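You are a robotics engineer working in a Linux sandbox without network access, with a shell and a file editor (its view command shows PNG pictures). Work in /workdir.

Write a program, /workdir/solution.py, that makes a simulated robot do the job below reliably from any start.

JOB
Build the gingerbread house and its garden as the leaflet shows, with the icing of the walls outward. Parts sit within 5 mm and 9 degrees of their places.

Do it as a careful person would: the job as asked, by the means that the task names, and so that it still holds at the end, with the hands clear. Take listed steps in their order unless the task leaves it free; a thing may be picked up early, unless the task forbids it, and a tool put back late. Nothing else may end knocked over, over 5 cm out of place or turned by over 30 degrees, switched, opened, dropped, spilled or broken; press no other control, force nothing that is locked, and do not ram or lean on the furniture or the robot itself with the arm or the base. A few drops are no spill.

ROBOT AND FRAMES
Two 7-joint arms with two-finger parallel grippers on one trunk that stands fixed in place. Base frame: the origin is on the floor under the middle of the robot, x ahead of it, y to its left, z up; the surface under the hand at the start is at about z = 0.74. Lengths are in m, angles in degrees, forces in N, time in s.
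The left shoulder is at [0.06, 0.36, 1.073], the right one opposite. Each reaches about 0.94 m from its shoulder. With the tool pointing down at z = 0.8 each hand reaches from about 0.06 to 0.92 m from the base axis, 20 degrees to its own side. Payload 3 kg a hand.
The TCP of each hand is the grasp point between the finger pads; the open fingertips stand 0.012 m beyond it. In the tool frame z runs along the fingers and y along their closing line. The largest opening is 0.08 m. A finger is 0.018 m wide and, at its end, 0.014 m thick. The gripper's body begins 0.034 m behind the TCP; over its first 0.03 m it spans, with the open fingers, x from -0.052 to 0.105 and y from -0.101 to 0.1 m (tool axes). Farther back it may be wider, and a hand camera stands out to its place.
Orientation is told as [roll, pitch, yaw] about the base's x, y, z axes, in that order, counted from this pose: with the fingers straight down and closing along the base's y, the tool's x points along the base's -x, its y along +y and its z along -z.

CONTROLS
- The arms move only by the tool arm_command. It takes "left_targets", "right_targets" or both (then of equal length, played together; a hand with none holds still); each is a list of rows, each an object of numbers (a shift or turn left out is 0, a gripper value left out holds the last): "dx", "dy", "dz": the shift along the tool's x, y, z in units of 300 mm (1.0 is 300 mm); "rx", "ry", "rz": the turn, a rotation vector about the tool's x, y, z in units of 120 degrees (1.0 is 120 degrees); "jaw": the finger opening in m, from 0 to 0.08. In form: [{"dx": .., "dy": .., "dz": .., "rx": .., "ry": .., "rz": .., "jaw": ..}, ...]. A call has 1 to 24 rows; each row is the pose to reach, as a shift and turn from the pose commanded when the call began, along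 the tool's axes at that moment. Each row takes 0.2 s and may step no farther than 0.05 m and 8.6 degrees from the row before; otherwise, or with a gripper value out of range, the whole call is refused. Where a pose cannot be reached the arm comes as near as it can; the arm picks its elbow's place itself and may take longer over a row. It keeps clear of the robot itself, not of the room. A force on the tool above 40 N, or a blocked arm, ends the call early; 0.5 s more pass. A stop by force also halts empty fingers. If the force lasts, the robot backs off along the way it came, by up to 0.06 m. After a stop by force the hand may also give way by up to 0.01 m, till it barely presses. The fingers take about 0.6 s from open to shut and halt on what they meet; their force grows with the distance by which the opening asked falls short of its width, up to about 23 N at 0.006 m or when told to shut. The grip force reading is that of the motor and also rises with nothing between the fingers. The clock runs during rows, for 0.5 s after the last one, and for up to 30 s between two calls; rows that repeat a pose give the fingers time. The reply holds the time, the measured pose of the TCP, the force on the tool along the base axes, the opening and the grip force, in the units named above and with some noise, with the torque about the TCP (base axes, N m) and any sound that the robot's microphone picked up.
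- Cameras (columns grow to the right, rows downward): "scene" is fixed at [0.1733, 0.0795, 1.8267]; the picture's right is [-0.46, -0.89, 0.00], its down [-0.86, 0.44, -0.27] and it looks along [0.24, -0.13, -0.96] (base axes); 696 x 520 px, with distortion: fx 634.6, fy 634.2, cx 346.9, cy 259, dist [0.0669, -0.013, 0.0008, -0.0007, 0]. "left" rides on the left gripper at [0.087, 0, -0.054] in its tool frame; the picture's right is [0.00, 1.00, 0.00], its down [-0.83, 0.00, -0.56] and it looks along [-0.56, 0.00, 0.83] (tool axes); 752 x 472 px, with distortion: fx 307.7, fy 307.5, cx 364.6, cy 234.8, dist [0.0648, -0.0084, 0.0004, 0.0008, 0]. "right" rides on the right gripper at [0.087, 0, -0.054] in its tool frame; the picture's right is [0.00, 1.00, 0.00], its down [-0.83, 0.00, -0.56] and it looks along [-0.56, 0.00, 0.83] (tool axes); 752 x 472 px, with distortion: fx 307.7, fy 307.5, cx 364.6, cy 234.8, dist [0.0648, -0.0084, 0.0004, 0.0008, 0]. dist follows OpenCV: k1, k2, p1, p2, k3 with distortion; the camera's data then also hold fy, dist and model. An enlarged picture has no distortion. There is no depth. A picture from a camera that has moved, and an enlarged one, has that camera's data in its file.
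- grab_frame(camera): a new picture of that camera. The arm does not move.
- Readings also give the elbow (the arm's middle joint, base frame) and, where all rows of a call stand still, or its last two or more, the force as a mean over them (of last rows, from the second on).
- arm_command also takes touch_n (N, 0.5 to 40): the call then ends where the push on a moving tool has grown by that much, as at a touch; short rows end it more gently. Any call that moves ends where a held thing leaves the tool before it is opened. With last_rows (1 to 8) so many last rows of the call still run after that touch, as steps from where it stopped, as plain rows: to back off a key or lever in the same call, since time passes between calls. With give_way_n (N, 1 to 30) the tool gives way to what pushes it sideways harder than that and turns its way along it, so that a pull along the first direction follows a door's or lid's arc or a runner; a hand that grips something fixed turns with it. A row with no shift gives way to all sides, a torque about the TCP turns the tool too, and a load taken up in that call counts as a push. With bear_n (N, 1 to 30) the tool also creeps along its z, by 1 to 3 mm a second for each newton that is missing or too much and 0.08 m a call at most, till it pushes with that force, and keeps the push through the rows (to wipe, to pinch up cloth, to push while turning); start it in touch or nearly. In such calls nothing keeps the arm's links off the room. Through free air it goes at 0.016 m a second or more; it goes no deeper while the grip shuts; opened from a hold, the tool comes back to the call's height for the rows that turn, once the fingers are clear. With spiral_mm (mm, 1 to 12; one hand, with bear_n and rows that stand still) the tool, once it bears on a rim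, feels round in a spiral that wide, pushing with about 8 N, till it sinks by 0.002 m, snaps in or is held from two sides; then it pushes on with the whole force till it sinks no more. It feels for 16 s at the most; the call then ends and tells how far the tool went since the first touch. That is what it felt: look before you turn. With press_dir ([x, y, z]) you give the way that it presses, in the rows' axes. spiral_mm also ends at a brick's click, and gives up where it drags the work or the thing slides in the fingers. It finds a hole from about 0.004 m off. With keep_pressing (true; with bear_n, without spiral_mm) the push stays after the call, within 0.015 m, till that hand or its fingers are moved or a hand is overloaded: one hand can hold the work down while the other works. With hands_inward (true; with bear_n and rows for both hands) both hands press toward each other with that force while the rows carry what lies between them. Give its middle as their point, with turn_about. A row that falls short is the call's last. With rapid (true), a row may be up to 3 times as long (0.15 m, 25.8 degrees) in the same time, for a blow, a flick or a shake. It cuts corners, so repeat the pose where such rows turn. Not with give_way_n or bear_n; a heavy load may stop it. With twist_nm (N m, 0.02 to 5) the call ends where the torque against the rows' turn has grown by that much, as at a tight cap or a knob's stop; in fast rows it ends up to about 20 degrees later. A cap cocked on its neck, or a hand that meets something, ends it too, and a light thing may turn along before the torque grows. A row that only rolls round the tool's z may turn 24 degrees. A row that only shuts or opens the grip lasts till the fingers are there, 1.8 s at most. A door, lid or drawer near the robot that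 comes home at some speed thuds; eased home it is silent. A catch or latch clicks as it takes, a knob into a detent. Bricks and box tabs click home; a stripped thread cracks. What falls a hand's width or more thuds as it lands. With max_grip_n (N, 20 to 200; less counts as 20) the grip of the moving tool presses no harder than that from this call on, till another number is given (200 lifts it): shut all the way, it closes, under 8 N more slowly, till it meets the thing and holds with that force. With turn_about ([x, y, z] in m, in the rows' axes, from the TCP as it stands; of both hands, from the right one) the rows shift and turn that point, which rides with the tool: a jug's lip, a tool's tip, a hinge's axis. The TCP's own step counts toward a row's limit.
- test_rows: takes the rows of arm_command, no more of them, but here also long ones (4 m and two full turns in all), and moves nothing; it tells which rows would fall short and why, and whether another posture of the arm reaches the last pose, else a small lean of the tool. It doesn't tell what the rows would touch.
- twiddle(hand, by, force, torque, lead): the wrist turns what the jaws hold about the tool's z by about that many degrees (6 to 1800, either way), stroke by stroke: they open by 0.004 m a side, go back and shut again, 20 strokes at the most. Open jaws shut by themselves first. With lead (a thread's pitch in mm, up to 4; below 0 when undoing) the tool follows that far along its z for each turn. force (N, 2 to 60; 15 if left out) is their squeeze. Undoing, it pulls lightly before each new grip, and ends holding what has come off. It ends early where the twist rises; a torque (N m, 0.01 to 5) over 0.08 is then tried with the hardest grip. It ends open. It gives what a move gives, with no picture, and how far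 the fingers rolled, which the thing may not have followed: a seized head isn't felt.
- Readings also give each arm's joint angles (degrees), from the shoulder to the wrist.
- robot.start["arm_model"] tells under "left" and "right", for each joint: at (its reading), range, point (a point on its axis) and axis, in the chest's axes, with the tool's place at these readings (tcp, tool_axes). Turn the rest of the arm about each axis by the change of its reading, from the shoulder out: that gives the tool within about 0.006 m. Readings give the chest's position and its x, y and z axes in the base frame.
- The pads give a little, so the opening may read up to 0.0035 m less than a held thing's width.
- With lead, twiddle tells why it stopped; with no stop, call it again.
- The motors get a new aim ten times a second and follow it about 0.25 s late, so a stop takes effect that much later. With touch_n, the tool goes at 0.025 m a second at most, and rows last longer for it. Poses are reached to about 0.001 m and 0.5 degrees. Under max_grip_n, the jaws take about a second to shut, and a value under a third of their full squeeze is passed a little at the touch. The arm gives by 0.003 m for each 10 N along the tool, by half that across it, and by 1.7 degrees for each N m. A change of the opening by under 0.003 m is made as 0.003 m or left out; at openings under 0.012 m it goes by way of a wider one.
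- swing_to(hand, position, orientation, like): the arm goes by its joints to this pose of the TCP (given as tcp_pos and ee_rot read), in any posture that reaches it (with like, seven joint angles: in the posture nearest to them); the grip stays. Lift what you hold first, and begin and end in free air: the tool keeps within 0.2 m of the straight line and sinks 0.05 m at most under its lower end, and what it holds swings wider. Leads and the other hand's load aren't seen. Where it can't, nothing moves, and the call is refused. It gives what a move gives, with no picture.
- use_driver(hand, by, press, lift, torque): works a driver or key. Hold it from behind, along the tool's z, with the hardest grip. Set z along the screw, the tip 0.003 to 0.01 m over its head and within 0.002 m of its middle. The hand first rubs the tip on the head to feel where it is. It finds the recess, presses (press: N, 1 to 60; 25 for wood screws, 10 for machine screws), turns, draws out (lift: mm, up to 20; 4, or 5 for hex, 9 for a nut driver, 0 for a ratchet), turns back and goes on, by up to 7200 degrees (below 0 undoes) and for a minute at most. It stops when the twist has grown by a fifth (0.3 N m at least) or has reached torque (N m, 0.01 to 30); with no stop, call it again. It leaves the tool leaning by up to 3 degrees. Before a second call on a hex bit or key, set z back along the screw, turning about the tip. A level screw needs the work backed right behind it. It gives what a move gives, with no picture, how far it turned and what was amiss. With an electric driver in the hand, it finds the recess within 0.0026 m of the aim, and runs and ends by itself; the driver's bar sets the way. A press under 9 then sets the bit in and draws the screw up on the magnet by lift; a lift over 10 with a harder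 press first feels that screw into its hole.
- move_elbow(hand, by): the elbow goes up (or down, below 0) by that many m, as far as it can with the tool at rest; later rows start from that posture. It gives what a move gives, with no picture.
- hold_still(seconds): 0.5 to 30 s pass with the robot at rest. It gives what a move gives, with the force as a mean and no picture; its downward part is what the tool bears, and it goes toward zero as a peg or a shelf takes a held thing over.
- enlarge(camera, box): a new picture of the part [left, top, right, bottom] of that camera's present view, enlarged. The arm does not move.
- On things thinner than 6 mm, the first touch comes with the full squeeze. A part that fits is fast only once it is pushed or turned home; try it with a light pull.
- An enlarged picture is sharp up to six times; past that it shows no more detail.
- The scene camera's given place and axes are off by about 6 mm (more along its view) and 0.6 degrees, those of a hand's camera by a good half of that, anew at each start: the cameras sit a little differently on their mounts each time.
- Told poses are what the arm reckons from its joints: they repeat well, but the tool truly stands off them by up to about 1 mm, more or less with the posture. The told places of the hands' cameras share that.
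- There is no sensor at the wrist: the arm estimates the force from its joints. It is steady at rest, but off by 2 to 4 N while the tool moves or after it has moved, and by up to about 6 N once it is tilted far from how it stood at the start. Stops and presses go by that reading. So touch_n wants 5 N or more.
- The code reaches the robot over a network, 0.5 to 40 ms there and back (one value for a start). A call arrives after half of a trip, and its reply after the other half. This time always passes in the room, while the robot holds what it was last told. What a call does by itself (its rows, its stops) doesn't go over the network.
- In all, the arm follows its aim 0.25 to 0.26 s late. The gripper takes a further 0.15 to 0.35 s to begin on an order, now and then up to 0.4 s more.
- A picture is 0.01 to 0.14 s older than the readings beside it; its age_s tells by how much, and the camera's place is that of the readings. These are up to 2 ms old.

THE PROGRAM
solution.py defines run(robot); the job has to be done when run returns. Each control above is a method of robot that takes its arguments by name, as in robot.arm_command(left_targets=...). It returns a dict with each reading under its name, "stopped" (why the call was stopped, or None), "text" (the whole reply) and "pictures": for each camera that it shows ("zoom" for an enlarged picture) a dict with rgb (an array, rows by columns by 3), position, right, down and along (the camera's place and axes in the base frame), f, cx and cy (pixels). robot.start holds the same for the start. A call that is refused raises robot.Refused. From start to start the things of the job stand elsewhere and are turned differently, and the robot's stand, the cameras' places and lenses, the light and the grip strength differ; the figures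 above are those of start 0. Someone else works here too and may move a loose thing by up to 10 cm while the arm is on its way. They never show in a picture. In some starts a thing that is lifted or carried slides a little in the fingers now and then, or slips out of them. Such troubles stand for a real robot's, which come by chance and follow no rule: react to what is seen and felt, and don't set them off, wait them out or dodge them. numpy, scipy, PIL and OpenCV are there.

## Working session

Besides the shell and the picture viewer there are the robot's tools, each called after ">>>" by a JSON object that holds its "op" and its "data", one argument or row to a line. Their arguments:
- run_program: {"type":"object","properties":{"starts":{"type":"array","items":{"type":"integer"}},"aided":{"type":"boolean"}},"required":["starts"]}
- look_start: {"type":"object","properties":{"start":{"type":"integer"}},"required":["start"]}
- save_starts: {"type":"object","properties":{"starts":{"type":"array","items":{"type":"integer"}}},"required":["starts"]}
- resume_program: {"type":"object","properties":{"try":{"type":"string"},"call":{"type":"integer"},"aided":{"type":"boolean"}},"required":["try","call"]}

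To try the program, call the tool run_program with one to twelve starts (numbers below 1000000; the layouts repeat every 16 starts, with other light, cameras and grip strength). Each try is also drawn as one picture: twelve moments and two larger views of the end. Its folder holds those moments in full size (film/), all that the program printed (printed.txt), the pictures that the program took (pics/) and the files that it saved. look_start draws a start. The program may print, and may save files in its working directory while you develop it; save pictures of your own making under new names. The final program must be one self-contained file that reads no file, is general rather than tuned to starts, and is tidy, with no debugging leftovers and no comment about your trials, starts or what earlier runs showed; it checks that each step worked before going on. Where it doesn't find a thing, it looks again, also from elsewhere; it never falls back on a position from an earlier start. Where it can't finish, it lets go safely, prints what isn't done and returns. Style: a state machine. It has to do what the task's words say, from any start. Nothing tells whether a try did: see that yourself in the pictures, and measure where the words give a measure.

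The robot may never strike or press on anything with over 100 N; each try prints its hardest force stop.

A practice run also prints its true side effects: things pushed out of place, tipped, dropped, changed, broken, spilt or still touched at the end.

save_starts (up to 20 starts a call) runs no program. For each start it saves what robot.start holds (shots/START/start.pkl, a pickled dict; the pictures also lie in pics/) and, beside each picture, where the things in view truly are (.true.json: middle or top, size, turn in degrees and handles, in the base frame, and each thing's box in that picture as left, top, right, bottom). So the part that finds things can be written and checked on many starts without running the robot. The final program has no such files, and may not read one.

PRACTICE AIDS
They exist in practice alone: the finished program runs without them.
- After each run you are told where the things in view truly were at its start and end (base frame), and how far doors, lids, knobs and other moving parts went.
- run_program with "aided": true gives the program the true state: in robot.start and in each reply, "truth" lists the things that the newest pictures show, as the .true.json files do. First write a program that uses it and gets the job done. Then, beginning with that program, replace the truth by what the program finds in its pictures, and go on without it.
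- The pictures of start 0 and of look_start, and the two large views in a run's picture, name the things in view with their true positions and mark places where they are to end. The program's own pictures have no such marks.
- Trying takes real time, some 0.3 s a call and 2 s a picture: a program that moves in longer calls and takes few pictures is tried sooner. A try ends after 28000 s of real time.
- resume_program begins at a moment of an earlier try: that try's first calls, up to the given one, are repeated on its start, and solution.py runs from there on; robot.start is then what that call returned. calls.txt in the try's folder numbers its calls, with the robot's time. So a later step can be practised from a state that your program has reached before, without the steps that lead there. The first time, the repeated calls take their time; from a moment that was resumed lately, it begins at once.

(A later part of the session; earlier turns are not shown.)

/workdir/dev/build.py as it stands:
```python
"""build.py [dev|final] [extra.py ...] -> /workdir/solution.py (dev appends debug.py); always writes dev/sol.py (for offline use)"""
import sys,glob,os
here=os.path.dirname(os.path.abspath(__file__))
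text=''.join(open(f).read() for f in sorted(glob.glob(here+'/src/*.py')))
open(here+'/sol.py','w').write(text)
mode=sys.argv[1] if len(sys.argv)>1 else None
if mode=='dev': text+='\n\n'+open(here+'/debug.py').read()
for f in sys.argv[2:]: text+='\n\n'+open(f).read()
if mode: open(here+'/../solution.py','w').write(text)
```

```bash
cd /workdir && sed -n 15,75p dev/src/60_plan.py; cat dev/src/35_search.py dev/t42.py dev/t40.py dev/x_drag.py
```

```text
class Relief:
    """The height of the scene over each square millimetre.  A hand clear of it is also clear on its way up.

    That way is given as the shift for each millimetre of height; it may lean, to lead out from under the eaves.
    """

    CORNER, SIZE = np.array([100, -850]), (1700, 950)
    MARGINS = (0.6, 1, 2, 3, 5, 8, 24)
    FINGERS = np.vstack([moved(body.pose, FINGER.skin) for body in hand_bodies(np.eye(4), 0)[1:]])
    SIDES = np.repeat([0.5, -0.5], len(FINGER.skin))

    def __init__(self, bodies, table, way=UP):
        self.table, self.way, self.known = table, way, {}
        height = np.full(self.SIZE, table, np.float32)
        for body in bodies:
            for corners, planes in zip(body.shape.pieces, body.shape.planes):
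                cells = self.cells(moved(body.pose, corners))
                (x0, y0), (x1, y1) = cells.min(0), cells.max(0) + 1
                x, y = np.meshgrid(np.arange(x0, x1) + self.CORNER[0], np.arange(y0, y1) + self.CORNER[1])
                starts = moved(inverse(body.pose), np.stack([x, y, 0 * x + table], -1))
                enter, leave = crossing(planes, starts, way @ body.pose[:3, :3])
                height[y0:y1, x0:x1] = np.maximum(height[y0:y1, x0:x1], np.where(enter < leave, table + leave, 0))
        self.levels, grown = [], 0
        for margin in self.MARGINS:
            for _ in range(grown, int(margin)):
                grown += 1
                height = cv2.dilate(height, cv2.getStructuringElement(cv2.MORPH_RECT if grown % 2 == 0 else cv2.MORPH_CROSS, (3, 3)))
            self.levels.append(height.ravel())

    def cells(self, points):
        feet = points[..., :2] - (points[..., 2:] - self.table) * self.way[:2] if self.way[:2].any() else points[..., :2]
        return np.clip(feet - self.CORNER + 0.5, 0, np.subtract(self.SIZE[::-1], 1)).astype(int)

    def height(self, points):
        return self.levels[0][self.cells(points) @ (1, self.SIZE[1])]

    def clearance(self, points, most=8):
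        """For each set of points, the margin by which it stands clear; below zero where it does not."""
        cells = self.cells(points)
        cells = cells[..., 1] * self.SIZE[1] + cells[..., 0]
        return np.max([np.minimum((points[..., 2] - level[cells]).min(-1), margin)
                       for margin, level in zip(self.MARGINS, self.levels) if margin <= most], 0)

    def hand_clearance(self, tools, openings):
        """The same for a hand at each of some poses; its body needs more room than its fingers."""
        spans = np.reshape(openings, (-1, 1, 1)) * tools[:, None, :3, 1]
        room = np.minimum(self.clearance(moved(tools, self.FINGERS[::6]) + spans * self.SIDES[::6, None], 0.6),
                          self.clearance(moved(tools, PALM.corners), 0.6))
        free = np.flatnonzero(room > 0)
        for some in np.split(free, range(100, free.size, 100)) if free.size else ():
            room[some] = np.minimum(self.clearance(moved(tools[some], self.FINGERS) + spans[some] * self.SIDES[:, None]),
                                    self.clearance(moved(tools[some], PALM.skin)) * 1.25 - 2)
        return room

    def stances(self, tools, widths, drops, gaps, turn=None):
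        """The best way to stand at each of these poses with the fingers open, after its number; the cheapest first."""
        widths, least, best = np.broadcast_to(widths, len(tools)), np.zeros(len(tools)), {}
        index = np.flatnonzero((tools[:, 2, 2] < -0.35) & (np.abs(tools[:, 2, 1]) < 0.62))
        least[index[self.clearance(moved(raised(tools[index], drops[-1][0]), PALM.skin[::9]), 0.6) > 0]] = np.inf
        for (drop, drop_cost), (gap, aside, gap_cost) in itertools.product(drops, gaps):


def ground(points, slabs, table):
    """The height of the table, or of the slab on it, under each point."""
    height = np.full(points.shape[:-1], table)
    for body in slabs:
        local = moved(inverse(body.pose), points)
        height[(np.abs(local[..., :2]) < body.shape.pieces[0][:, :2].max(0)).all(-1)] = body.pose[2, 3]
    return height


class Search:
    """Looks for a loose thing in views of a scene, by where its colours agree in all of the views."""

    TURNS = twist(np.c_[np.zeros((2500, 3)), Rotation.random(2500, 0).as_rotvec(degrees=True)])

    def __init__(self, kind, views, scene, floor):
        self.shape, self.views, self.scene, self.floor = kind.shape, views, scene, floor
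        self.random = np.random.default_rng(0)
        self.mark = self.shape.colours[0]
        self.marked = self.shape.core[self.shape.core_colour == self.mark]
        self.maps = {colour: [self.unexplained(view, colour) for view in views] for colour in set(self.shape.colours)}
        self.anchor = frame(-self.marked.mean(0))
        self.rests = np.array([frame(rz=yaw) @ rest for rest in kind.rests for yaw in range(0, 360, 10)]) @ inverse(self.anchor)
        self.rests[:, :2, 3] = 0

    def unexplained(self, view, colour):
        """The view's map of a colour with stripes and icing closed, and with 0 where known things may have that colour."""
        colour = RED if colour == STRIPED else colour
        image = view.map(colour)
        if self.mark == STRIPED or colour == GINGER:
            width = int(view.focus[0] / (45 if colour == GINGER else 30)) | 1
            image = cv2.morphologyEx(image, cv2.MORPH_CLOSE, cv2.getStructuringElement(cv2.MORPH_ELLIPSE, (width, width)))
        return image * ~view.cover(self.scene, colour | GINGER * (colour in (RED, GREEN)))

    def seeds(self, area, count):
        """Points in the area, a pair of corners, where something of the thing's colour seems to be."""
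        step, size = 4.0, norm(self.marked - self.marked.mean(0)).max()
        xs, ys, zs = (np.arange(low, high, step) for low, high in zip(*area))
        points = np.stack(np.meshgrid(zs, ys, xs, indexing="ij")[::-1], -1)
        votes = sum(np.maximum(view.sample(image, points.reshape(-1, len(xs), 3))[0], -0.5)
                    for view, image in zip(self.views, self.maps[self.mark])).reshape(points.shape[:3])
        votes = ndimage.gaussian_filter(np.maximum(votes - 0.8, 0) * (points[..., 2] > self.floor(points[0])),
                                        min(size / 3, 9) / step)
        seeds = []
        while len(seeds) < count and votes.max() > 0.03:
            seeds.append(points.reshape(-1, 3)[np.argmax(votes)])
            votes[norm(points - seeds[-1]) < min(1.3 * size, 30)] = 0
        return seeds

    def agreement(self, poses, weights):
        """For each pose: how well the thing would lie within its colours in the views, and above the ground."""
        total = 0.0
        for colour, images in self.maps.items():
            points = moved(poses, self.shape.core[self.shape.core_colour == colour])
            values = sum(weight * view.sample(image, points)[0]
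                         for view, image, weight in zip(self.views, images, weights) if weight) / weights.sum()
            total += (values - 2 * ramp(self.floor(points) - points[..., 2], 0, 8)).mean(1) / len(self.maps)
        return total

    def climb(self, poses, weights, resting):
        """From some of the best of these poses, climbs to better agreement; a resting thing only slides and spins."""
        starts = []
        for pose in poses[np.argsort(-self.agreement(poses @ self.anchor, weights))[:200]]:
            if len(starts) < 3 and all(difference(self.shape, pose, other)[1] > 35 for other in starts):
                starts.append(pose)
        for pose in starts:
            upright = np.abs(pose[2, :3])
            spread = np.r_[np.ptp(self.marked, axis=0) / 7 + 1.5, 10, 10, 10] * (np.r_[1 - upright, upright] if resting else 1)
            for _ in range(8):
                steps = self.random.normal(size=(120, 6)) * spread
                scores = self.agreement(pose @ twist(steps) @ self.anchor, weights)
                best = np.argsort(-scores)[:15]
                pose, spread = pose @ twist(steps[best].mean(0)), 0.4 * spread + 0.6 * steps[best].std(0)
            yield scores[best].mean() + 0.25 * resting, pose @ self.anchor

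    def guesses(self, seed):
        """Some different poses near the seed that agree well with the views, each after its score."""
        weights = np.array([view.sees(seed + box((-5, 5), (-5, 5), (3,)), self.scene, 8).mean() for view in self.views])
        if np.count_nonzero(weights) < 2:
            return []
        return [*self.climb(frame(seed) @ self.TURNS, weights, False),
                *self.climb(frame((*seed[:2], self.floor(seed[None])[0])) @ self.rests, weights, True)]

    def fits(self, area, count=6):
        """The fits of the shape in the area, the best first."""
        guesses = sorted((guess for seed in self.seeds(area, count) for guess in self.guesses(seed)), key=lambda g: -g[0])
        fits = [(score, fit(Body(self.shape, pose), self.views, self.scene, reaches=(6, 4, 2.5, 1.5)))
                for score, pose in guesses[:2 * count] if score > max(0.1, guesses[0][0] - 0.45)]
        return [found for _, found in sorted(fits, key=lambda pair: -pair[1].quality - 0.5 * pair[0])]
from t40 import *
import time
def describe(j,p,step):
    s=j.strategy; t=time.time(); goal=s.goal(step); r=s.route(p,goal,None)
    if r: out=f'route {r.arm.name} cost {r.cost:.1f} w {r.hold.width:.1f} own {any(r.hold is h for h in p.kind.holds)} way {r.pick.way[:2].round(1)} tilt {angle(r.pick.tool[:3,2],-UP):.0f} gap {r.pick.gap} -> {"goal" if r.target.step else py(r.target.pose)} {"relay" if r.relay else ""}'
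    elif s.within_reach(p): out='reach but no route'
    elif o:=s.obstacle(p): out='obstacle '+o.kind.name
    elif d:=s.drag(p): out=f'drag {d.shift.round()} cost {d.stance.cost:.1f} way {d.stance.way[:2].round(1)} tool {py(d.stance.tool@DOWN)}'
    else: out='NOTHING'
    return out+f' [{time.time()-t:.0f}s]'
if __name__=='__main__':
  for c in CASES:
    k=lastfit(*c); j,d,R=W(c[0],k); p=j.world.parts[-1]; step=STEPS[R['rec'][k]['step']]
    print(c[0],p.kind.name,describe(j,p,step),flush=True)
    t=time.time(); d=j.strategy.drag(p); print('     drag',d and (d.shift.round(),round(d.stance.cost,1),d.stance.way,py(d.stance.tool@DOWN)),round(time.time()-t))
from w27 import *
from sim import topview
import re
def lastfit(run,pattern,n=0):
    d,R=load(run); L=open(d+'/log.txt').read().split('\n')
    i=[k for k,l in enumerate(L) if pattern in l][n]
    while not re.match(r'\s+#\d+ (refine|fit_part|judge)',L[i]): i-=1
    return int(L[i].split()[0][1:])
CASES=[('041_start96','no grip would do',0),('041_start90','no grip would do',0),('041_start90','no grip would do',10),('041_start93','no grip would bring',0),('041_start93','no grip would do',0),('041_start102','no grip would do',0),('041_start103','no grip would do',0)]
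if __name__=='__main__':
    ims=[]
    for c in CASES:
        k=lastfit(*c); j,d,R=W(c[0],k); r=R['rec'][k]; print(c,k,r['name'],py(r['pose']))
        sh=getattr(sol,r['name']); b=Body(sh,r['pose']); cc=b.centre
        tv=topview(j.world,1.25,(cc[0]-150,cc[0]+150),(cc[1]-150,cc[1]+150)); ims.append(label(cv2.resize(tv,(380,380)),c[0][4:]+' '+r['name']))
        for v in views(d,r)[:1]: ims.append(cv2.resize(draw(v,[b],unpack(r['scene'])),(600,380)))
    rows=[np.hstack(ims[i:i+4]) if len(ims[i:i+4])==4 else np.hstack(ims[i:i+2]+[ims[i]*0,ims[i+1]*0]) for i in range(0,len(ims),4)]
    cv2.imwrite('/workdir/pics/a.png',np.vstack(rows))

_cmd=Arm.command
def _command(self,rows,**o):
    r=_cmd(self,rows,**o)
    if _STATE[0]=='drag': _log('      cmd',len(rows),o,_py(self.tool@DOWN),'F',self.reading('wrist_force'),'stop' if r else '')
    return r
Arm.command=_command
def _run(self):
    w=self.world; _JOB[0]=self; self.survey(); self.step=STEPS[0]
    todo=[p for p in w.parts if not p.slab and p.pose is not None]
    todo=[p for p in todo if p.kind in (SUGAR_STICK,LOLLY)] if 0 else [p for k in (SUGAR_STICK,LOLLY,RED_DROP,ROOF_PANEL) for p in [q for q in todo if q.kind is k][:1]]
    sl=Strategy.slides
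    def slides(self,part,*wo):
        return [(g,s) for g,s in sl(self,part,*wo) if 30<norm(s)<75]
    Strategy.slides=slides
    for p in todo:
        try:
            self.part=p; self.setbacks=0
            if self.study() is not State.PLAN: continue
            before=p.pose.copy(); c=p.centre
            self.drag()
            _log('   NOTE RESULT',p.kind.name,_py(before),'->',None if p.pose is None else (_py(p.pose),p.centre-c))
        except Setback as e: _log('   NOTE failed',e)
    self.park()
Job.run=_run
```

```bash
cd /workdir && cat dev/src/30_vision.py dev/debug.py
```

```text
# --------------------------------------------------------------------------------------- vision

def likeness(rgb, white=None):
    """How much each pixel looks like each of the seven colours, from 0 to 1.

    Unless it is told how bright white is, white is judged against the rest of its row.
    """
    hue, sat, val = np.moveaxis(cv2.cvtColor(rgb / np.float32(255), cv2.COLOR_RGB2HSV), -1, 0)
    dull = 0.33 if white else np.clip(0.75 * sat.max(-1, keepdims=True), 0.33, 0.45)
    white = white or np.maximum(rgb.min(-1).max(-1, keepdims=True), 110)
    hue = (hue + 60) % 360 - 60
    lit = ramp(val, 0.04, 0.1)
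    pale = rgb.min(-1) / white
    past_red = ramp(hue - np.minimum(5 + 14 * val, 12), -2.5, 2.5)
    past_ginger = ramp(hue - 15 * sat - 12 * val, 7.5, 13)
    past_wood = ramp(hue + 30 * sat, 56, 62) * ramp(hue + 15 * sat, 42, 47)
    past_yellow = ramp(hue, 65, 85)
    return np.stack([past_red * (1 - past_ginger) * ramp(sat, 0.3, 0.5) * lit,
                     past_ginger * (1 - past_wood) * ramp(sat, 0.2, 0.32) * ramp(val, 0.08, 0.2),
                     (1 - past_red) * ramp(hue, -25, -15) * ramp(sat, 0.22, 0.42) * ramp(val, 0.08, 0.18),
                     past_yellow * ramp(hue, 185, 165) * ramp(sat, 0.15, 0.3) * lit,
                     past_wood * (1 - past_yellow) * ramp(sat, 0.25, 0.4) * ramp(val, 0.09, 0.17),
                     ramp(pale, 0.42, 0.68) * ramp(sat, dull, dull - 0.13),
                     ramp(pale, 0.62, 0.36)], -1).astype(np.float32)


def channels(colour):
    """The seven flags of a colour, or of each of several."""
    return (np.asarray(colour)[..., None] >> np.arange(7) & 1).astype(np.float32)


def in_glare(body, colour, behind):
    """The colours, with that of wood added to ginger on a body that faces the light, unless wood lies behind."""
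    faces_up = abs(body.pose[2, np.argmin(np.ptp(body.shape.corners, axis=0))]) > 0.6
    return colour | WOOD * (faces_up & (colour == GINGER) & (behind != WOOD))


def cast(origin, rays, bodies):
    """For each ray: how far it gets, which of the bodies it meets (-1 for none) and the colour there."""
    reach, which, colour = np.full(len(rays), np.inf), np.full(len(rays), -1), np.zeros(len(rays), int)
    for index, body in enumerate(bodies):
        near = np.flatnonzero(norm(np.cross(rays, body.centre - origin)) < body.shape.radius)
        if not near.size:
            continue
        start, ways = moved(inverse(body.pose), origin), rays[near] @ body.pose[:3, :3]
        for planes, paint in zip(body.shape.planes, body.shape.colours):
            enter, leave = crossing(planes, start, ways)
            hit = (enter < leave) & (enter > 10) & (enter < reach[near])
            reach[near[hit]], which[near[hit]], colour[near[hit]] = enter[hit], index, paint
    return reach, which, colour


def crossing(planes, starts, ways):
    """Where lines enter and leave a convex piece."""
    slope = ways @ planes[:, :3].T + 1e-9
    reach = -(starts @ planes[:, :3].T + planes[:, 3]) / slope
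    return np.where(slope < 0, reach, -np.inf).max(-1), np.where(slope > 0, reach, np.inf).min(-1)


Edges = namedtuple("Edges", "point seen normal pixel expected")


class Camera:
    """A camera at a pose, with the lens told in one of its pictures and the hands that may stand in its view."""

    def __init__(self, picture, pose, hands):
        self.pose, self.hands = pose, hands
        self.focus = np.array([picture["f"], picture.get("fy", picture["f"])])
        self.middle = np.array([picture["cx"], picture["cy"]]) - 0.5
        self.lens = np.array(picture.get("dist", np.zeros(5)))[:4]
        self.size = np.array(picture["rgb"].shape[1::-1])

    @property
    def origin(self):
        return self.pose[:3, 3]

    def project(self, points):
        """The pixels of points, and whether they lie in the picture."""
        local = moved(inverse(self.pose), points).astype(np.float32)
        depth = np.maximum(local[..., 2], 1)
        x, y = np.clip(local[..., 0] / depth, -1.6, 1.6), np.clip(local[..., 1] / depth, -1.6, 1.6)
        k1, k2, p1, p2 = self.lens.astype(np.float32)
        rr = x * x + y * y
        swell = 1 + rr * (k1 + k2 * rr)
        u = (x * swell + 2 * p1 * x * y + p2 * (rr + 2 * x * x)) * self.focus[0] + self.middle[0]
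        v = (y * swell + 2 * p2 * x * y + p1 * (rr + 2 * y * y)) * self.focus[1] + self.middle[1]
        inside = (u > 0) & (v > 0) & (u < self.size[0] - 1) & (v < self.size[1] - 1) & (local[..., 2] > 10)
        return np.stack([u, v], -1).astype(np.float32), inside

    def sees(self, points, scene, margin=2.0):
        """Whether each point lies in the picture with nothing before it."""
        reach = cast(self.origin, unit(points - self.origin), scene + self.hands)[0]
        return self.project(points)[1] & (reach > norm(points - self.origin) - margin)

    def outline(self, body, scene):
        """The samples of the body's rim that stand out against what lies behind them."""
        rim, turn = body.shape.rim, body.pose[:3, :3]
        facing = np.einsum("sfk,sk->sf", rim.faces, moved(inverse(body.pose), self.origin) - rim.point) > 0
        index = np.flatnonzero(facing[:, 0] != facing[:, 1])
        points, tangents = moved(body.pose, rim.point[index]), rim.tangent[index] @ turn.T
        normals = unit(np.cross(tangents, points - self.origin))
        normals *= np.sign((normals * (rim.outward[index] @ turn.T)).sum(1))[:, None]
        depth = norm(points - self.origin)
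        aside = np.maximum(0.8, 1.5 * depth / self.focus[0])[:, None] * normals
        reach, which, behind = (values.reshape(2, -1) for values in cast(
            self.origin, unit(np.vstack([points - aside, points + aside]) - self.origin), [body] + scene + self.hands))
        colour = rim.colour[index] & ~behind[1]
        good = ((which[0] == 0) & (reach[1] > depth - 4) & (colour > 0) & self.project(points)[1]
                & (np.abs((tangents * unit(points - self.origin)).sum(1)) < 0.94))
        weight, colour = np.where(colour == rim.colour[index], 1, 0.5), in_glare(body, colour, behind[1])
        return index[good], points[good], tangents[good], normals[good], colour[good], weight[good]

    def information(self, body, scene, point):
        """What a picture would tell about the body's shift and turn at a point, as the inverse of a covariance."""
        index, points, _, normals, _, weight = self.outline(body, scene)
        slopes = np.c_[normals, np.radians(np.cross(points - point, normals))]
        return slopes.T * weight @ slopes * min(0.3, 20 / max(len(index), 1)) / 0.5 ** 2


class View(Camera):
    """A camera with its picture."""

    def __init__(self, picture, pose, hands, gain):
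        super().__init__(picture, pose, hands)
        self.rgb = cv2.GaussianBlur(picture["rgb"].astype(np.float32), (0, 0), 0.6) * np.float32(gain)
        self.maps = {}

    def sample(self, image, points):
        """The image at a two-dimensional array of points, and whether each lies in it."""
        pixels, inside = self.project(points)
        return cv2.remap(image, pixels, None, cv2.INTER_LINEAR), inside

    def tint(self, points):
        """The colour cast at points that should be white."""
        rgb, inside = self.sample(self.rgb, points[None])
        white = np.median(rgb[inside], 0)
        return white / white.mean()

    def cover(self, bodies, colour=-1):
        """The pixels that the bodies, or their pieces of one colour, take up."""
        mask = np.zeros(self.rgb.shape[:2], np.uint8)
        for body in bodies:
            for corners in itertools.compress(body.shape.pieces, body.shape.colours & colour):
                pixels, inside = self.project(moved(body.pose, np.linspace(corners, corners.mean(0), 3).reshape(-1, 3)))
                if inside.any():
                    cv2.fillConvexPoly(mask, cv2.convexHull(np.int32(pixels + 0.5)), 1)
        return cv2.dilate(mask, np.ones((5, 5))) > 0

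    def map(self, colour):
        """A picture of 1 where the colour is, -1 where it is not and 0 where the robot hides the view."""
        if colour not in self.maps:
            ours = np.minimum(likeness(self.rgb, 200.0) @ channels(colour), 1)
            self.maps[colour] = np.float32((2 * ours - 1) * ~self.cover(self.hands))
        return self.maps[colour]

    def edges(self, body, scene, reach):
        """Looks across the body's outline, as far as reach, for the steps where its colour ends."""
        index, points, tangents, normals, colour, weight = self.outline(body, scene)
        if len(index) < 4:
            return None
        pixel = np.median(norm(points - self.origin)) / self.focus[0]
        step = max(0.7 * pixel, reach / 12)
        across = np.arange(-int(reach / step) - 6, int(reach / step) + 7) * step
        rgb, inside = self.sample(self.rgb, points[:, None] + across[:, None] * normals[:, None])
        ours = np.minimum((likeness(rgb) * channels(colour)[:, None]).sum(-1), 1)
        ours = ndimage.grey_closing(ours, size=(1, int(3 / step) | 1))
        drop = ndimage.correlate1d(ours, np.array([1, 1, 1, 0, -1, -1, -1]) / 3)[:, 5:-5]
        rows = np.arange(len(index))[:, None]
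        best = np.argmax(drop * (1 - 0.35 * (across[5:-5] / (reach + step)) ** 2), 1)[:, None]
        window = rgb[rows, best + np.arange(11)]
        change = unit(window[:, 1:4].mean(1) - window[:, 7:10].mean(1))
        slope = np.einsum("stk,sk->st", window[:, :-2] - window[:, 2:], change)
        peak = 2 + np.argmax(slope[:, 2:7], 1)[:, None]
        before, at, after = slope[rows, peak + (-1, 0, 1)].T
        fine = np.clip(0.5 * (before - after) / np.minimum(before - 2 * at + after, -1e-3), -1, 1)
        shift = across[(best + peak + 1)[:, 0]] + fine * step
        found = (drop[rows, best][:, 0] > 0.3) & inside[rows, best + 5][:, 0]
        seen = (points + shift[:, None] * normals)[found]
        return Edges(body.shape.rim.point[index[found]], seen, unit(np.cross(tangents[found], seen - self.origin)),
                     pixel, weight.sum())

    def fill(self, body, scene):
        """The share of the body's visible area that has its colour, and the share of the body that is visible.

        In glare, yellow looks like wood too.
        """
        points = moved(body.pose, body.shape.core)
        rays = unit(points - self.origin)
        _, which, colour = cast(self.origin, rays, [body] + scene + self.hands)
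        trays = [other for other in scene if other.shape.colours[0] == WOOD]
        colour = in_glare(body, colour, cast(self.origin, rays, trays)[2])
        rgb, inside = self.sample(self.rgb, points[None])
        shown = inside[0] & (which == 0)
        ours = np.minimum((likeness(rgb, 170.0)[0] * channels(colour | WOOD * (colour == YELLOW))).sum(-1), 1)
        return ours[shown].sum() / max(shown.sum(), 1), shown.mean()

    def icing(self, wall, scene):
        """Evidence that the -y face of a wall is the iced one; below zero where it is seen to be plain."""
        points = moved(wall.pose, WALL_FACE)
        squarely = ramp(angle(self.origin - wall.centre, -wall.pose[:3, 1]), 78, 60)
        blue = self.sample(self.rgb, points[None])[0][0, self.sees(points, scene), 2]
        return squarely * (blue.size and ((blue > 1.8 * np.median(blue) + 6).sum() - 0.025 * blue.size))


Fit = namedtuple("Fit", "pose quality last support covariance")
FREE = (10, 10, 10, 20, 20, 20)
SLIDING = (10, 10, 0.01, 0.02, 0.02, 5)


def fit(body, views, scene, spread=FREE, reaches=(5, 3, 2, 1.5), axes=None):
    """Moves the body's outline onto the edges in the views.

    spread is how far it may shift along and turn about the given axes (else its own).  The result's quality,
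    from 0 to 1, tells how well all views agree with it, and last the same for the last view alone.
    """
    axes = shifted(body.pose, body.centre - body.pose[:3, 3]) if axes is None else axes
    start, count = inverse(axes) @ body.pose, len(views)
    prior = np.r_[spread, np.repeat([0.7] * (count - 1) + [0.15], 3)] ** -2.0
    state, information = np.zeros(6 + 3 * count), np.diag(prior)

    def as_seen(k):
        return Body(body.shape, axes @ shifted(twist(state[:6]), state[6 + 3 * k:9 + 3 * k]) @ start)

    def misses(k, edges):
        points = moved(as_seen(k).pose, edges.point)
        return points, ((points - edges.seen) * edges.normal).sum(1)

    found = {}
    for reach in reaches:
        found = {k: edges for k, view in enumerate(views) if (edges := view.edges(as_seen(k), scene, reach))}
        for tolerance in np.array([0.6, 0.35, 0.2, 0.2]) * reach:
            information, pull = np.diag(prior), -prior * state
            for k, edges in found.items():
                points, miss = misses(k, edges)
                normals = edges.normal @ axes[:3, :3]
                slopes = np.zeros((len(miss), len(state)))
                slopes[:, :3] = slopes[:, 6 + 3 * k:9 + 3 * k] = normals
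                slopes[:, 3:6] = np.radians(np.cross(moved(inverse(axes), points) - state[:3], normals))
                weight = 1 / (1 + (miss / max(tolerance, 0.6 * edges.pixel)) ** 2) ** 1.5
                weight *= min(1, 60 / edges.expected) / (0.15 + 0.4 * edges.pixel) ** 2
                information += slopes.T * weight @ slopes
                pull -= slopes.T * weight @ miss
            state += np.linalg.solve(information, pull)
    scores = np.zeros((count, 3))
    for k, edges in found.items():
        support = ramp(np.abs(misses(k, edges)[1]) / (0.3 + 0.7 * edges.pixel), 2, 1).sum()
        fill, shown = views[k].fill(as_seen(k), scene)
        scores[k] = *np.multiply((min(support / edges.expected, 1), support), ramp(fill, 0.1, 0.75)), shown
    quality = scores[:, 0] @ scores[:, 2] / max(scores[:, 2].sum(), 0.25)
    return Fit(axes @ twist(state[:6]) @ start, quality, scores[-1, 0], scores[:, 1].sum(), inverse(information)[:6, :6])


def fit_either(body, views, scene, tight, loose, margin, axes=None):
    """The fit within the tight spread, unless one within the loose spread is better by the margin."""
    near = fit(body, views, scene, tight, (2.5, 1.5), axes)
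    far = fit(body, views, scene, loose, (8, 5, 3, 2, 1.5), axes)
    return far if far.quality > near.quality + margin else near


def plan_view(views, colour, xs, ys, z):
    """What the views show of a colour on a level, as an array over (y, x) from -1 to 1; 0 where none sees it."""
    points = np.stack(np.broadcast_arrays(xs[None, :], ys[:, None], z), -1)
    values = np.array([view.sample(view.map(colour), points)[0] for view in views])
    return np.float32(values.sum(0) / np.maximum((values != 0).sum(0), 1))


def match_template(views, colour, z, template, area, step, yaws, count=1):
    """The best places and turns, as (score, pose), of a template on a level: a function of x and y to weights."""
    xs, ys = np.arange(*area[0], step), np.arange(*area[1], step)
    top = plan_view(views, colour, xs, ys, z)
    x, y = np.meshgrid(*[np.arange(-int(230 / step), int(230 / step) + 1) * step] * 2)
    best, turn = np.full(top.shape, -1, np.float32), np.zeros(top.shape)
    for yaw in yaws:
        cos, sin = np.cos(np.radians(yaw)), np.sin(np.radians(yaw))
        weights = np.float32(template(cos * x + sin * y, cos * y - sin * x))
        score = cv2.filter2D(top, -1, weights / np.abs(weights).sum(), borderType=cv2.BORDER_CONSTANT)
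        turn[score > best] = yaw
        best = np.maximum(best, score)
    peaks = []
    for _ in range(count):
        row, column = np.unravel_index(np.argmax(best), best.shape)
        peaks.append((best[row, column], frame((xs[column], ys[row], z), rz=turn[row, column])))
        best[np.hypot(xs - xs[column], ys[:, None] - ys[row]) < 200] = -1
    return peaks


def slab_template(shape):
    """Weights for the top of a slab: for its face, against a band round it and against its holes."""
    def weights(x, y):
        beyond = np.maximum(np.abs(x) - shape.corners[:, 0].max(), np.abs(y) - shape.corners[:, 1].max())
        result = np.select([beyond < -20, beyond < 0, beyond < 16], [0.25, 1.0, -1.0])
        for hole in shape.holes:
            (x0, y0, _), (x1, y1, _) = hole.min(0), hole.max(0)
            result[(x > x0) & (x < x1) & (y > y0) & (y < y1)] = -4
        return result
    return weights


def leaflet_template(x, y):
    """Weights for the foot of a leaflet that leans toward +y."""
    return np.select([(np.abs(x) < 205) & (y > 0) & (y < 30), (np.abs(x) < 228) & (y > -22) & (y < 8)], [1.0, -1.0])


def calibrate(shots, base):
    """The errors of the cameras' mounts, the offsets of the arms and the pose of the base.

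    Each shot is (arm number, pose of the camera as told, fit of the base in its picture).
    """
    jitter = np.diag([0.35, 0.35, 0.35, 0.06, 0.06, 0.06]) ** 2
    whiten = [np.linalg.cholesky(np.linalg.inv(2 * found.covariance + jitter)).T for _, _, found in shots]
    spread = np.array([4, 4, 5, 0.6, 0.6, 0.6] * 2 + [1.0] * 6 + [50, 50, 1.0, 20])

    def unpack(x):
        return twist(x[:12].reshape(2, 6)), x[12:18].reshape(2, 3), base @ frame(x[18:21], rz=x[21])

    def errors(x):
        mounts, shifts, pose = unpack(x)
        misses = [weight @ offset(found.pose, told @ inverse(shifted(told @ mounts[arm], shifts[arm])) @ pose)
                  for (arm, told, found), weight in zip(shots, whiten)]
        return np.concatenate(misses + [x / spread])

    return unpack(least_squares(errors, np.zeros(22), loss="soft_l1", f_scale=2.0).x)
# ---- development only
import pickle, time, traceback, sys, warnings
warnings.filterwarnings('ignore',message='Gimbal')
_LOG=open('log.txt','w',buffering=1); _REC=[]; _VIEWS={}; _N=[0]; _JOB=[None]; _TRUTH=[[]]; _STATE=['']
_NAMES={id(v):k for k,v in list(globals().items()) if isinstance(v,Shape)}
np.set_printoptions(precision=1,suppress=True,linewidth=200)
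def _py(T): return np.r_[T[:3,3],Rotation.from_matrix(T[:3,:3]).as_euler('xyz',degrees=True)]
def _log(*a): print(*a,file=_LOG)
def _idx(j): return -1 if j is None or j.step is None else [s is j.step for s in STEPS].index(True)
def _pack(bs): return [(_NAMES[id(b.shape)],b.pose.copy()) for b in bs]
_sq=Shape.squashed; _KEEP=[]
def _squashed(self,axis,ratio):
    n=_sq(self,axis,ratio); _NAMES[id(n)]=_NAMES[id(self)]; _KEEP.append(n); n.sq=(axis.copy(),ratio); return n
Shape.squashed=_squashed
_call=Rig.call
def _rcall(self,control,**kw):
    _N[0]+=1
    try: r=_call(self,control,**kw)
    except Setback as e:
        _N[0]-=1; _log('   REFUSED',_N[0],str(e)[:100],{k:np.round(v,3).tolist() if k!='hand' else v for k,v in kw.items() if 'targets' not in k},[a.joints.tolist() for a in self.arms]); raise
    if r.get('truth'): _TRUTH[0]=r['truth']
    if r.get('stopped'): _log('   STOP',_N[0],control,r['stopped'][:200].replace('stopped in row','row'),[np.round(r[h+'_wrist_force'],1) for h in('left','right')])
    snd=[l for l in r.get('text','').split('\n') if 'sound' in l.lower() or 'heard' in l.lower()]
    if snd: _log('   SOUND',_N[0],snd)
    return r
Rig.call=_rcall
_look=Arm.look
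def _alook(self,*a,**k):
    v=_look(self,*a,**k); v.n=_N[0]; v.arm=self; v.truth=_TRUTH[0]; return v
Arm.look=_alook
_fit=fit
def fit(body,views,scene,*a,**k):
    f=_fit(body,views,scene,*a,**k); who=sys._getframe(1).f_code.co_name
    if who=='refine': _RF.append(f); return f
    if who=='fit_either': who=sys._getframe(2).f_code.co_name
    if who=='<genexpr>': who='rival'
    if who!='fits' and not (who=='rival' and f.quality<.5): _note(who,body,views,scene,f)
    return f
def _note(who,body,views,scene,f):
    nm=_NAMES[id(body.shape)]; c=moved(f.pose,body.shape.centre)
    _REC.append(dict(who=who,step=_idx(_JOB[0]),state=_STATE[0],name=nm,sq=getattr(body.shape,'sq',None),start=body.pose.copy(),pose=f.pose,q=f.quality,scene=_pack(scene),
        views=[dict(n=v.n,pose=v.pose.copy(),focus=v.focus,middle=v.middle,lens=v.lens,hands=_pack(v.hands),gain=v.arm.gain) for v in views]))
    P=moved(f.pose,body.shape.corners); mid=(P.min(0)+P.max(0))/2
    tr=[(np.array(t['centre'])*1000-mid,t.get('tilt')) for t in views[-1].truth if 'centre' in t and norm(np.array(t['centre'])*1000-mid)<9 and who!='anchor'][:1]
    _log(f'   #{len(_REC)-1} {who} {nm} v{[v.n for v in views]} q={f.quality:.2f}/{f.last:.2f} s{f.support:.0f} d={offset(body.pose,f.pose)}',*(['T',*tr[0]] if tr else []))
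_refine=refine; _RF=[]
def refine(kind,pose,views,scene,floor,again=True):
    _RF.clear(); f=_refine(kind,pose,views,scene,floor,again); _note('refine',Body(kind.shape,pose),views,scene,f)
    _log('      at',_py(f.pose),'rivals',[(round(float(g.quality),2),round(float(angle(g.pose[:3,2],f.pose[:3,2])))) for g in sorted(_RF,key=lambda g:-g.quality) if angle(g.pose[:3,2],f.pose[:3,2])>30][:2]); return f
_face=World.face
def _wface(self,part,views):
    p=part.pose; _face(self,part,views)
    if part.pose is not p: _log('   NOTE FLIPPED',part.kind.name)
World.face=_wface
def _wrap(name):
    m=getattr(Job,name)
    def w(self):
        _JOB[0]=self; _STATE[0]=name; t=time.process_time(); n=_N[0]
        if name!='next': _log(f'{_idx(self)} {name.upper()} call {n} clock {self.world.rig.readings["clock"]:.0f}')
        try: r=m(self)
        except Setback as e:
            _log('   SETBACK',e); raise
        finally:
            if time.process_time()-t>3: _log(f'   cpu {time.process_time()-t:.1f}')
        if name=='plan' and r is State.PICK:
            p=self.route; _log(f'   {self.part.kind.name} {p.arm.name} cost {p.cost:.1f} w {p.hold.width} hold {_py(p.hold.tool@DOWN)} gap {p.pick.gap} tool {_py(p.pick.tool@DOWN)}')
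            if not any(p.hold is h for h in self.part.kind.holds) or p.pick.way[:2].any() or p.relay: _log(f'   NOTE {"chance "*(not any(p.hold is h for h in self.part.kind.holds))}{"lean "*bool(p.pick.way[:2].any())}{"relay"*bool(p.relay)}')
            if not p.target.step: _log(f'   NOTE detour({self.part.kind.name}{" in hole" if p.target.slab else ""})')
        if name=='pick' and r in(State.CARRY,State.HAND_OVER): _log(f'   opening {self.arm.opening:.1f} squeeze {self.arm.squeeze:.0f} width {self.route.hold.width}')
        if name=='carry': _log(f'   cost {self.stance.cost:.1f} gap {self.stance.gap} drop {self.stance.drop} height {self.height} tool {_py(self.stance.tool@DOWN)}')
        if name=='verify': _log('   placed',np.round(difference(self.part.shape,self.part.pose,self.world.base.pose@self.step.goal),1),'short',round(self.short,1))
        if name=='measure': _log('   held',offset(inverse(self.route.hold.tool),self.arm.held))
        if name=='next' and _idx(self)>=_STOP: return State.PARK
        if r is State.PARK and name!='inspect' and self.step is not None and _SKIP and not (self.arm and self.arm.load):
            _log('   NOTE SKIPPED'); _SKIPS.append(1); self.candidates()[0].step=self.step; self.inspections=9
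            if len(_SKIPS)<3 and _idx(self)>5: return State.NEXT
        return r
    setattr(Job,name,w)
_STOP=99; _SKIP=True; _SKIPS=[]; Job.PATIENCE=9
for _s in State:
    if _s is not State.DONE: _wrap(_s.name.lower())
_print=print
def print(*a,**k):
    if k: _print(*a,**k)
    elif 'longer' in str(a[0]): _log('   NOTE',*a)
def run(robot):
    try: Job(robot).run()
    except Exception:
        _log(traceback.format_exc()); _print(traceback.format_exc()[-600:])
    finally:
        j=_JOB[0]; _log('END calls',_N[0],'cpu',round(time.process_time()))
        pickle.dump(dict(rec=_REC,parts=[(p.kind.name,p.pose,p.step is not None) for p in j.world.parts],slabs=_pack([s for s in j.world.slabs if s.pose is not None]),leaflets=_pack(j.world.leaflets),
            arms=[(a.mount,a.shift,a.gain) for a in j.world.arms],start=dict(robot.start),homes=[p.slab is not None for p in j.world.parts]),open('rec.pkl','wb'))

_drag=Strategy.drag
def _sdrag(self,part,*without):
    d=_drag(self,part,*without)
    if d and sys._getframe(1).f_code.co_name=='drag': _log(f'   NOTE drag({part.kind.name} {d.shift[:2].round()} cost {d.stance.cost:.1f} way {d.stance.way[:2]} tool {_py(d.stance.tool@DOWN)})')
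    return d
Strategy.drag=_sdrag
```

```bash
cd /workdir && python dev/build.py && cd dev && cat w27.py sim.py | head -70; OMP_NUM_THREADS=1 timeout 550 python t42.py; python t40.py >/dev/null
```

```text
"""world as recorded at a fit: W(run, idx)"""
from show import *
from sim import Fake
def W(run,k):
    d,R=load(run); r=Fake(); r.start=R['start']; j=Job(r); w=j.world; rec=R['rec'][k]
    w.leaflets=[Body(LEAFLET,p) for n,p in R['leaflets']]
    kinds={}
    for kd,_ in RACK_PARTS+BOARD_PARTS: kinds[[n for n,v in vars(sol).items() if v is kd.shape][0]]=kd
    L=rec['scene']+[(rec['name'],rec['pose'])]
    for n,p in L:
        if n in('BASE','RACK','BOARD'): getattr(w,n.lower()).pose=p
    for n,p in L:
        if n in kinds:
            q=Part(kinds[n],None,p); q.slab=w.holder(q); w.parts.append(q)
            for s in STEPS:
                if s.kind.shape is q.shape and difference(q.shape,p,w.base.pose@s.goal)[0]<5: q.step=s; q.slab=w.base
    for a,(m,s,g) in zip(w.arms,R['arms']): a.mount,a.shift,a.gain=m,s,g
    return j,d,R
def first(run,name,n=0):
    d,R=load(run); return [k for k,r in enumerate(R['rec']) if r['name']==name][n]
def py(T): return np.r_[T[:3,3],Rotation.from_matrix(T[:3,:3]).as_euler('xyz',degrees=True)].round(1)
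"""offline worlds from the survey-only runs 021/022"""
from off import *
import glob,sol
class Fake:
    class Refused(Exception): pass
def world(lay):
    d=glob.glob(f'/workdir/runs/02[12]_start{32+lay}')[0]; R=pickle.load(open(d+'/rec.pkl','rb'))
    r=Fake(); r.start=R['start']; j=Job(r); w=j.world
    for s,(n,p) in zip(w.slabs,R['slabs']): s.pose=p
    w.leaflets=[Body(LEAFLET,p) for n,p in R['leaflets']]
    kinds={k.name:k for k,_ in RACK_PARTS+BOARD_PARTS}
    for i,((n,p,_),h) in enumerate(zip(R['parts'],R['homes'])):
        w.parts.append(Part(kinds[n],(w.rack if i<10 else w.board) if h else None,p))
    if os.path.exists('/workdir/dev/refined.pkl'):
        for i,p in pickle.load(open('/workdir/dev/refined.pkl','rb'))[lay].items(): w.parts[i].pose=p
    return j
def topview(w,size=1.0,x=(250,800),y=(-650,250)):
    im=np.zeros((int((x[1]-x[0])*size),int((y[1]-y[0])*size),3),np.uint8)+40
    col={GINGER:(30,80,160),WOOD:(120,170,210),RED:(0,0,255),GREEN:(0,200,0),YELLOW:(0,230,255),WHITE:(230,230,230),STRIPED:(200,120,255),0:(60,60,60),DARK:(0,0,0)}
    P=[(moved(b.pose,c),k) for b in w.leaflets+w.scene() for c,k in zip(b.shape.pieces,b.shape.colours)]
    for c,k in sorted(P,key=lambda e:e[0][:,2].max()):
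        cv2.fillConvexPoly(im,cv2.convexHull(np.int32(np.c_[y[1]-c[:,1],x[1]-c[:,0]]*size)),col[k])
    return im
if __name__=='__main__':
    ims=[]
    for lay in range(16):
        w=world(lay).world; ims.append(label(topview(w,.5,(250,800),(-620,180)),str(lay)))
        print(lay,[p.kind.name for p in w.parts if p.pose is None],[f'{p.kind.name[:3]}:{p.centre[2]-740:.0f}/{angle(p.pose[:3,2],UP):.0f}' for p in w.parts[14:] if p.pose is not None])
    grid(ims,4)
041_start96 sugar stick route right cost 14.0 w 13.8 own False way [0. 0.] tilt 6 gap 3 -> goal  [5s]
     drag (array([144.,   6.,   0.]), np.float64(-7.8), array([0., 0., 1.]), array([ 457.8, -175.7,  770.1,    1.8,   -6.8,   99.1])) 5
041_start90 lollipop drag [-16.   0.   0.] cost 2.0 way [0. 0.] tool [ 537.  -130.9  785.6    7.9   -4.2   36.4] [14s]
     drag (array([-16.,   0.,   0.]), np.float64(2.0), array([0., 0., 1.]), array([ 537. , -130.9,  785.6,    7.9,   -4.2,   36.4])) 3
041_start90 red gumdrop drag [64.  0.  0.] cost -9.2 way [0. 0.] tool [ 563.5 -150.5  775.9    3.5   -2.4  131.4] [17s]
     drag (array([64.,  0.,  0.]), np.float64(-9.2), array([0., 0., 1.]), array([ 563.5, -150.5,  775.9,    3.5,   -2.4,  131.4])) 8
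041_start93 candy cane route right cost 9.8 w 9.8 own True way [0. 0.] tilt 23 gap 4 -> [ 557.  -232.1  762.8  -90.     0.   -46.7]  [3s]
     drag None 2
041_start93 green gumdrop obstacle candy cane [3s]
     drag (array([88.,  0.,  0.]), np.float64(-9.3), array([0., 0., 1.]), array([510.9, -93.8, 779.6,  20.5,   1.4,  50.7])) 14
041_start102 upper tree half route left cost 4.9 w 8.0 own False way [0. 0.] tilt 11 gap 7 -> goal relay [12s]
     drag (array([ 60., -22.,   0.]), np.float64(-2.6), array([0., 0., 1.]), array([664. , 147.4, 821.8,  -1.5,  -1.4, -60.5])) 2
041_start103 lollipop drag [   1. -144.   -0.] cost -1.8 way [0. 0.] tool [ 413.3 -102.5  787.2   32.4   42.2 -132.1] [18s]
     drag (array([   1., -144.,   -0.]), np.float64(-1.8), array([0., 0., 1.]), array([ 413.3, -102.5,  787.2,   32.4,   42.2, -132.1])) 4
```

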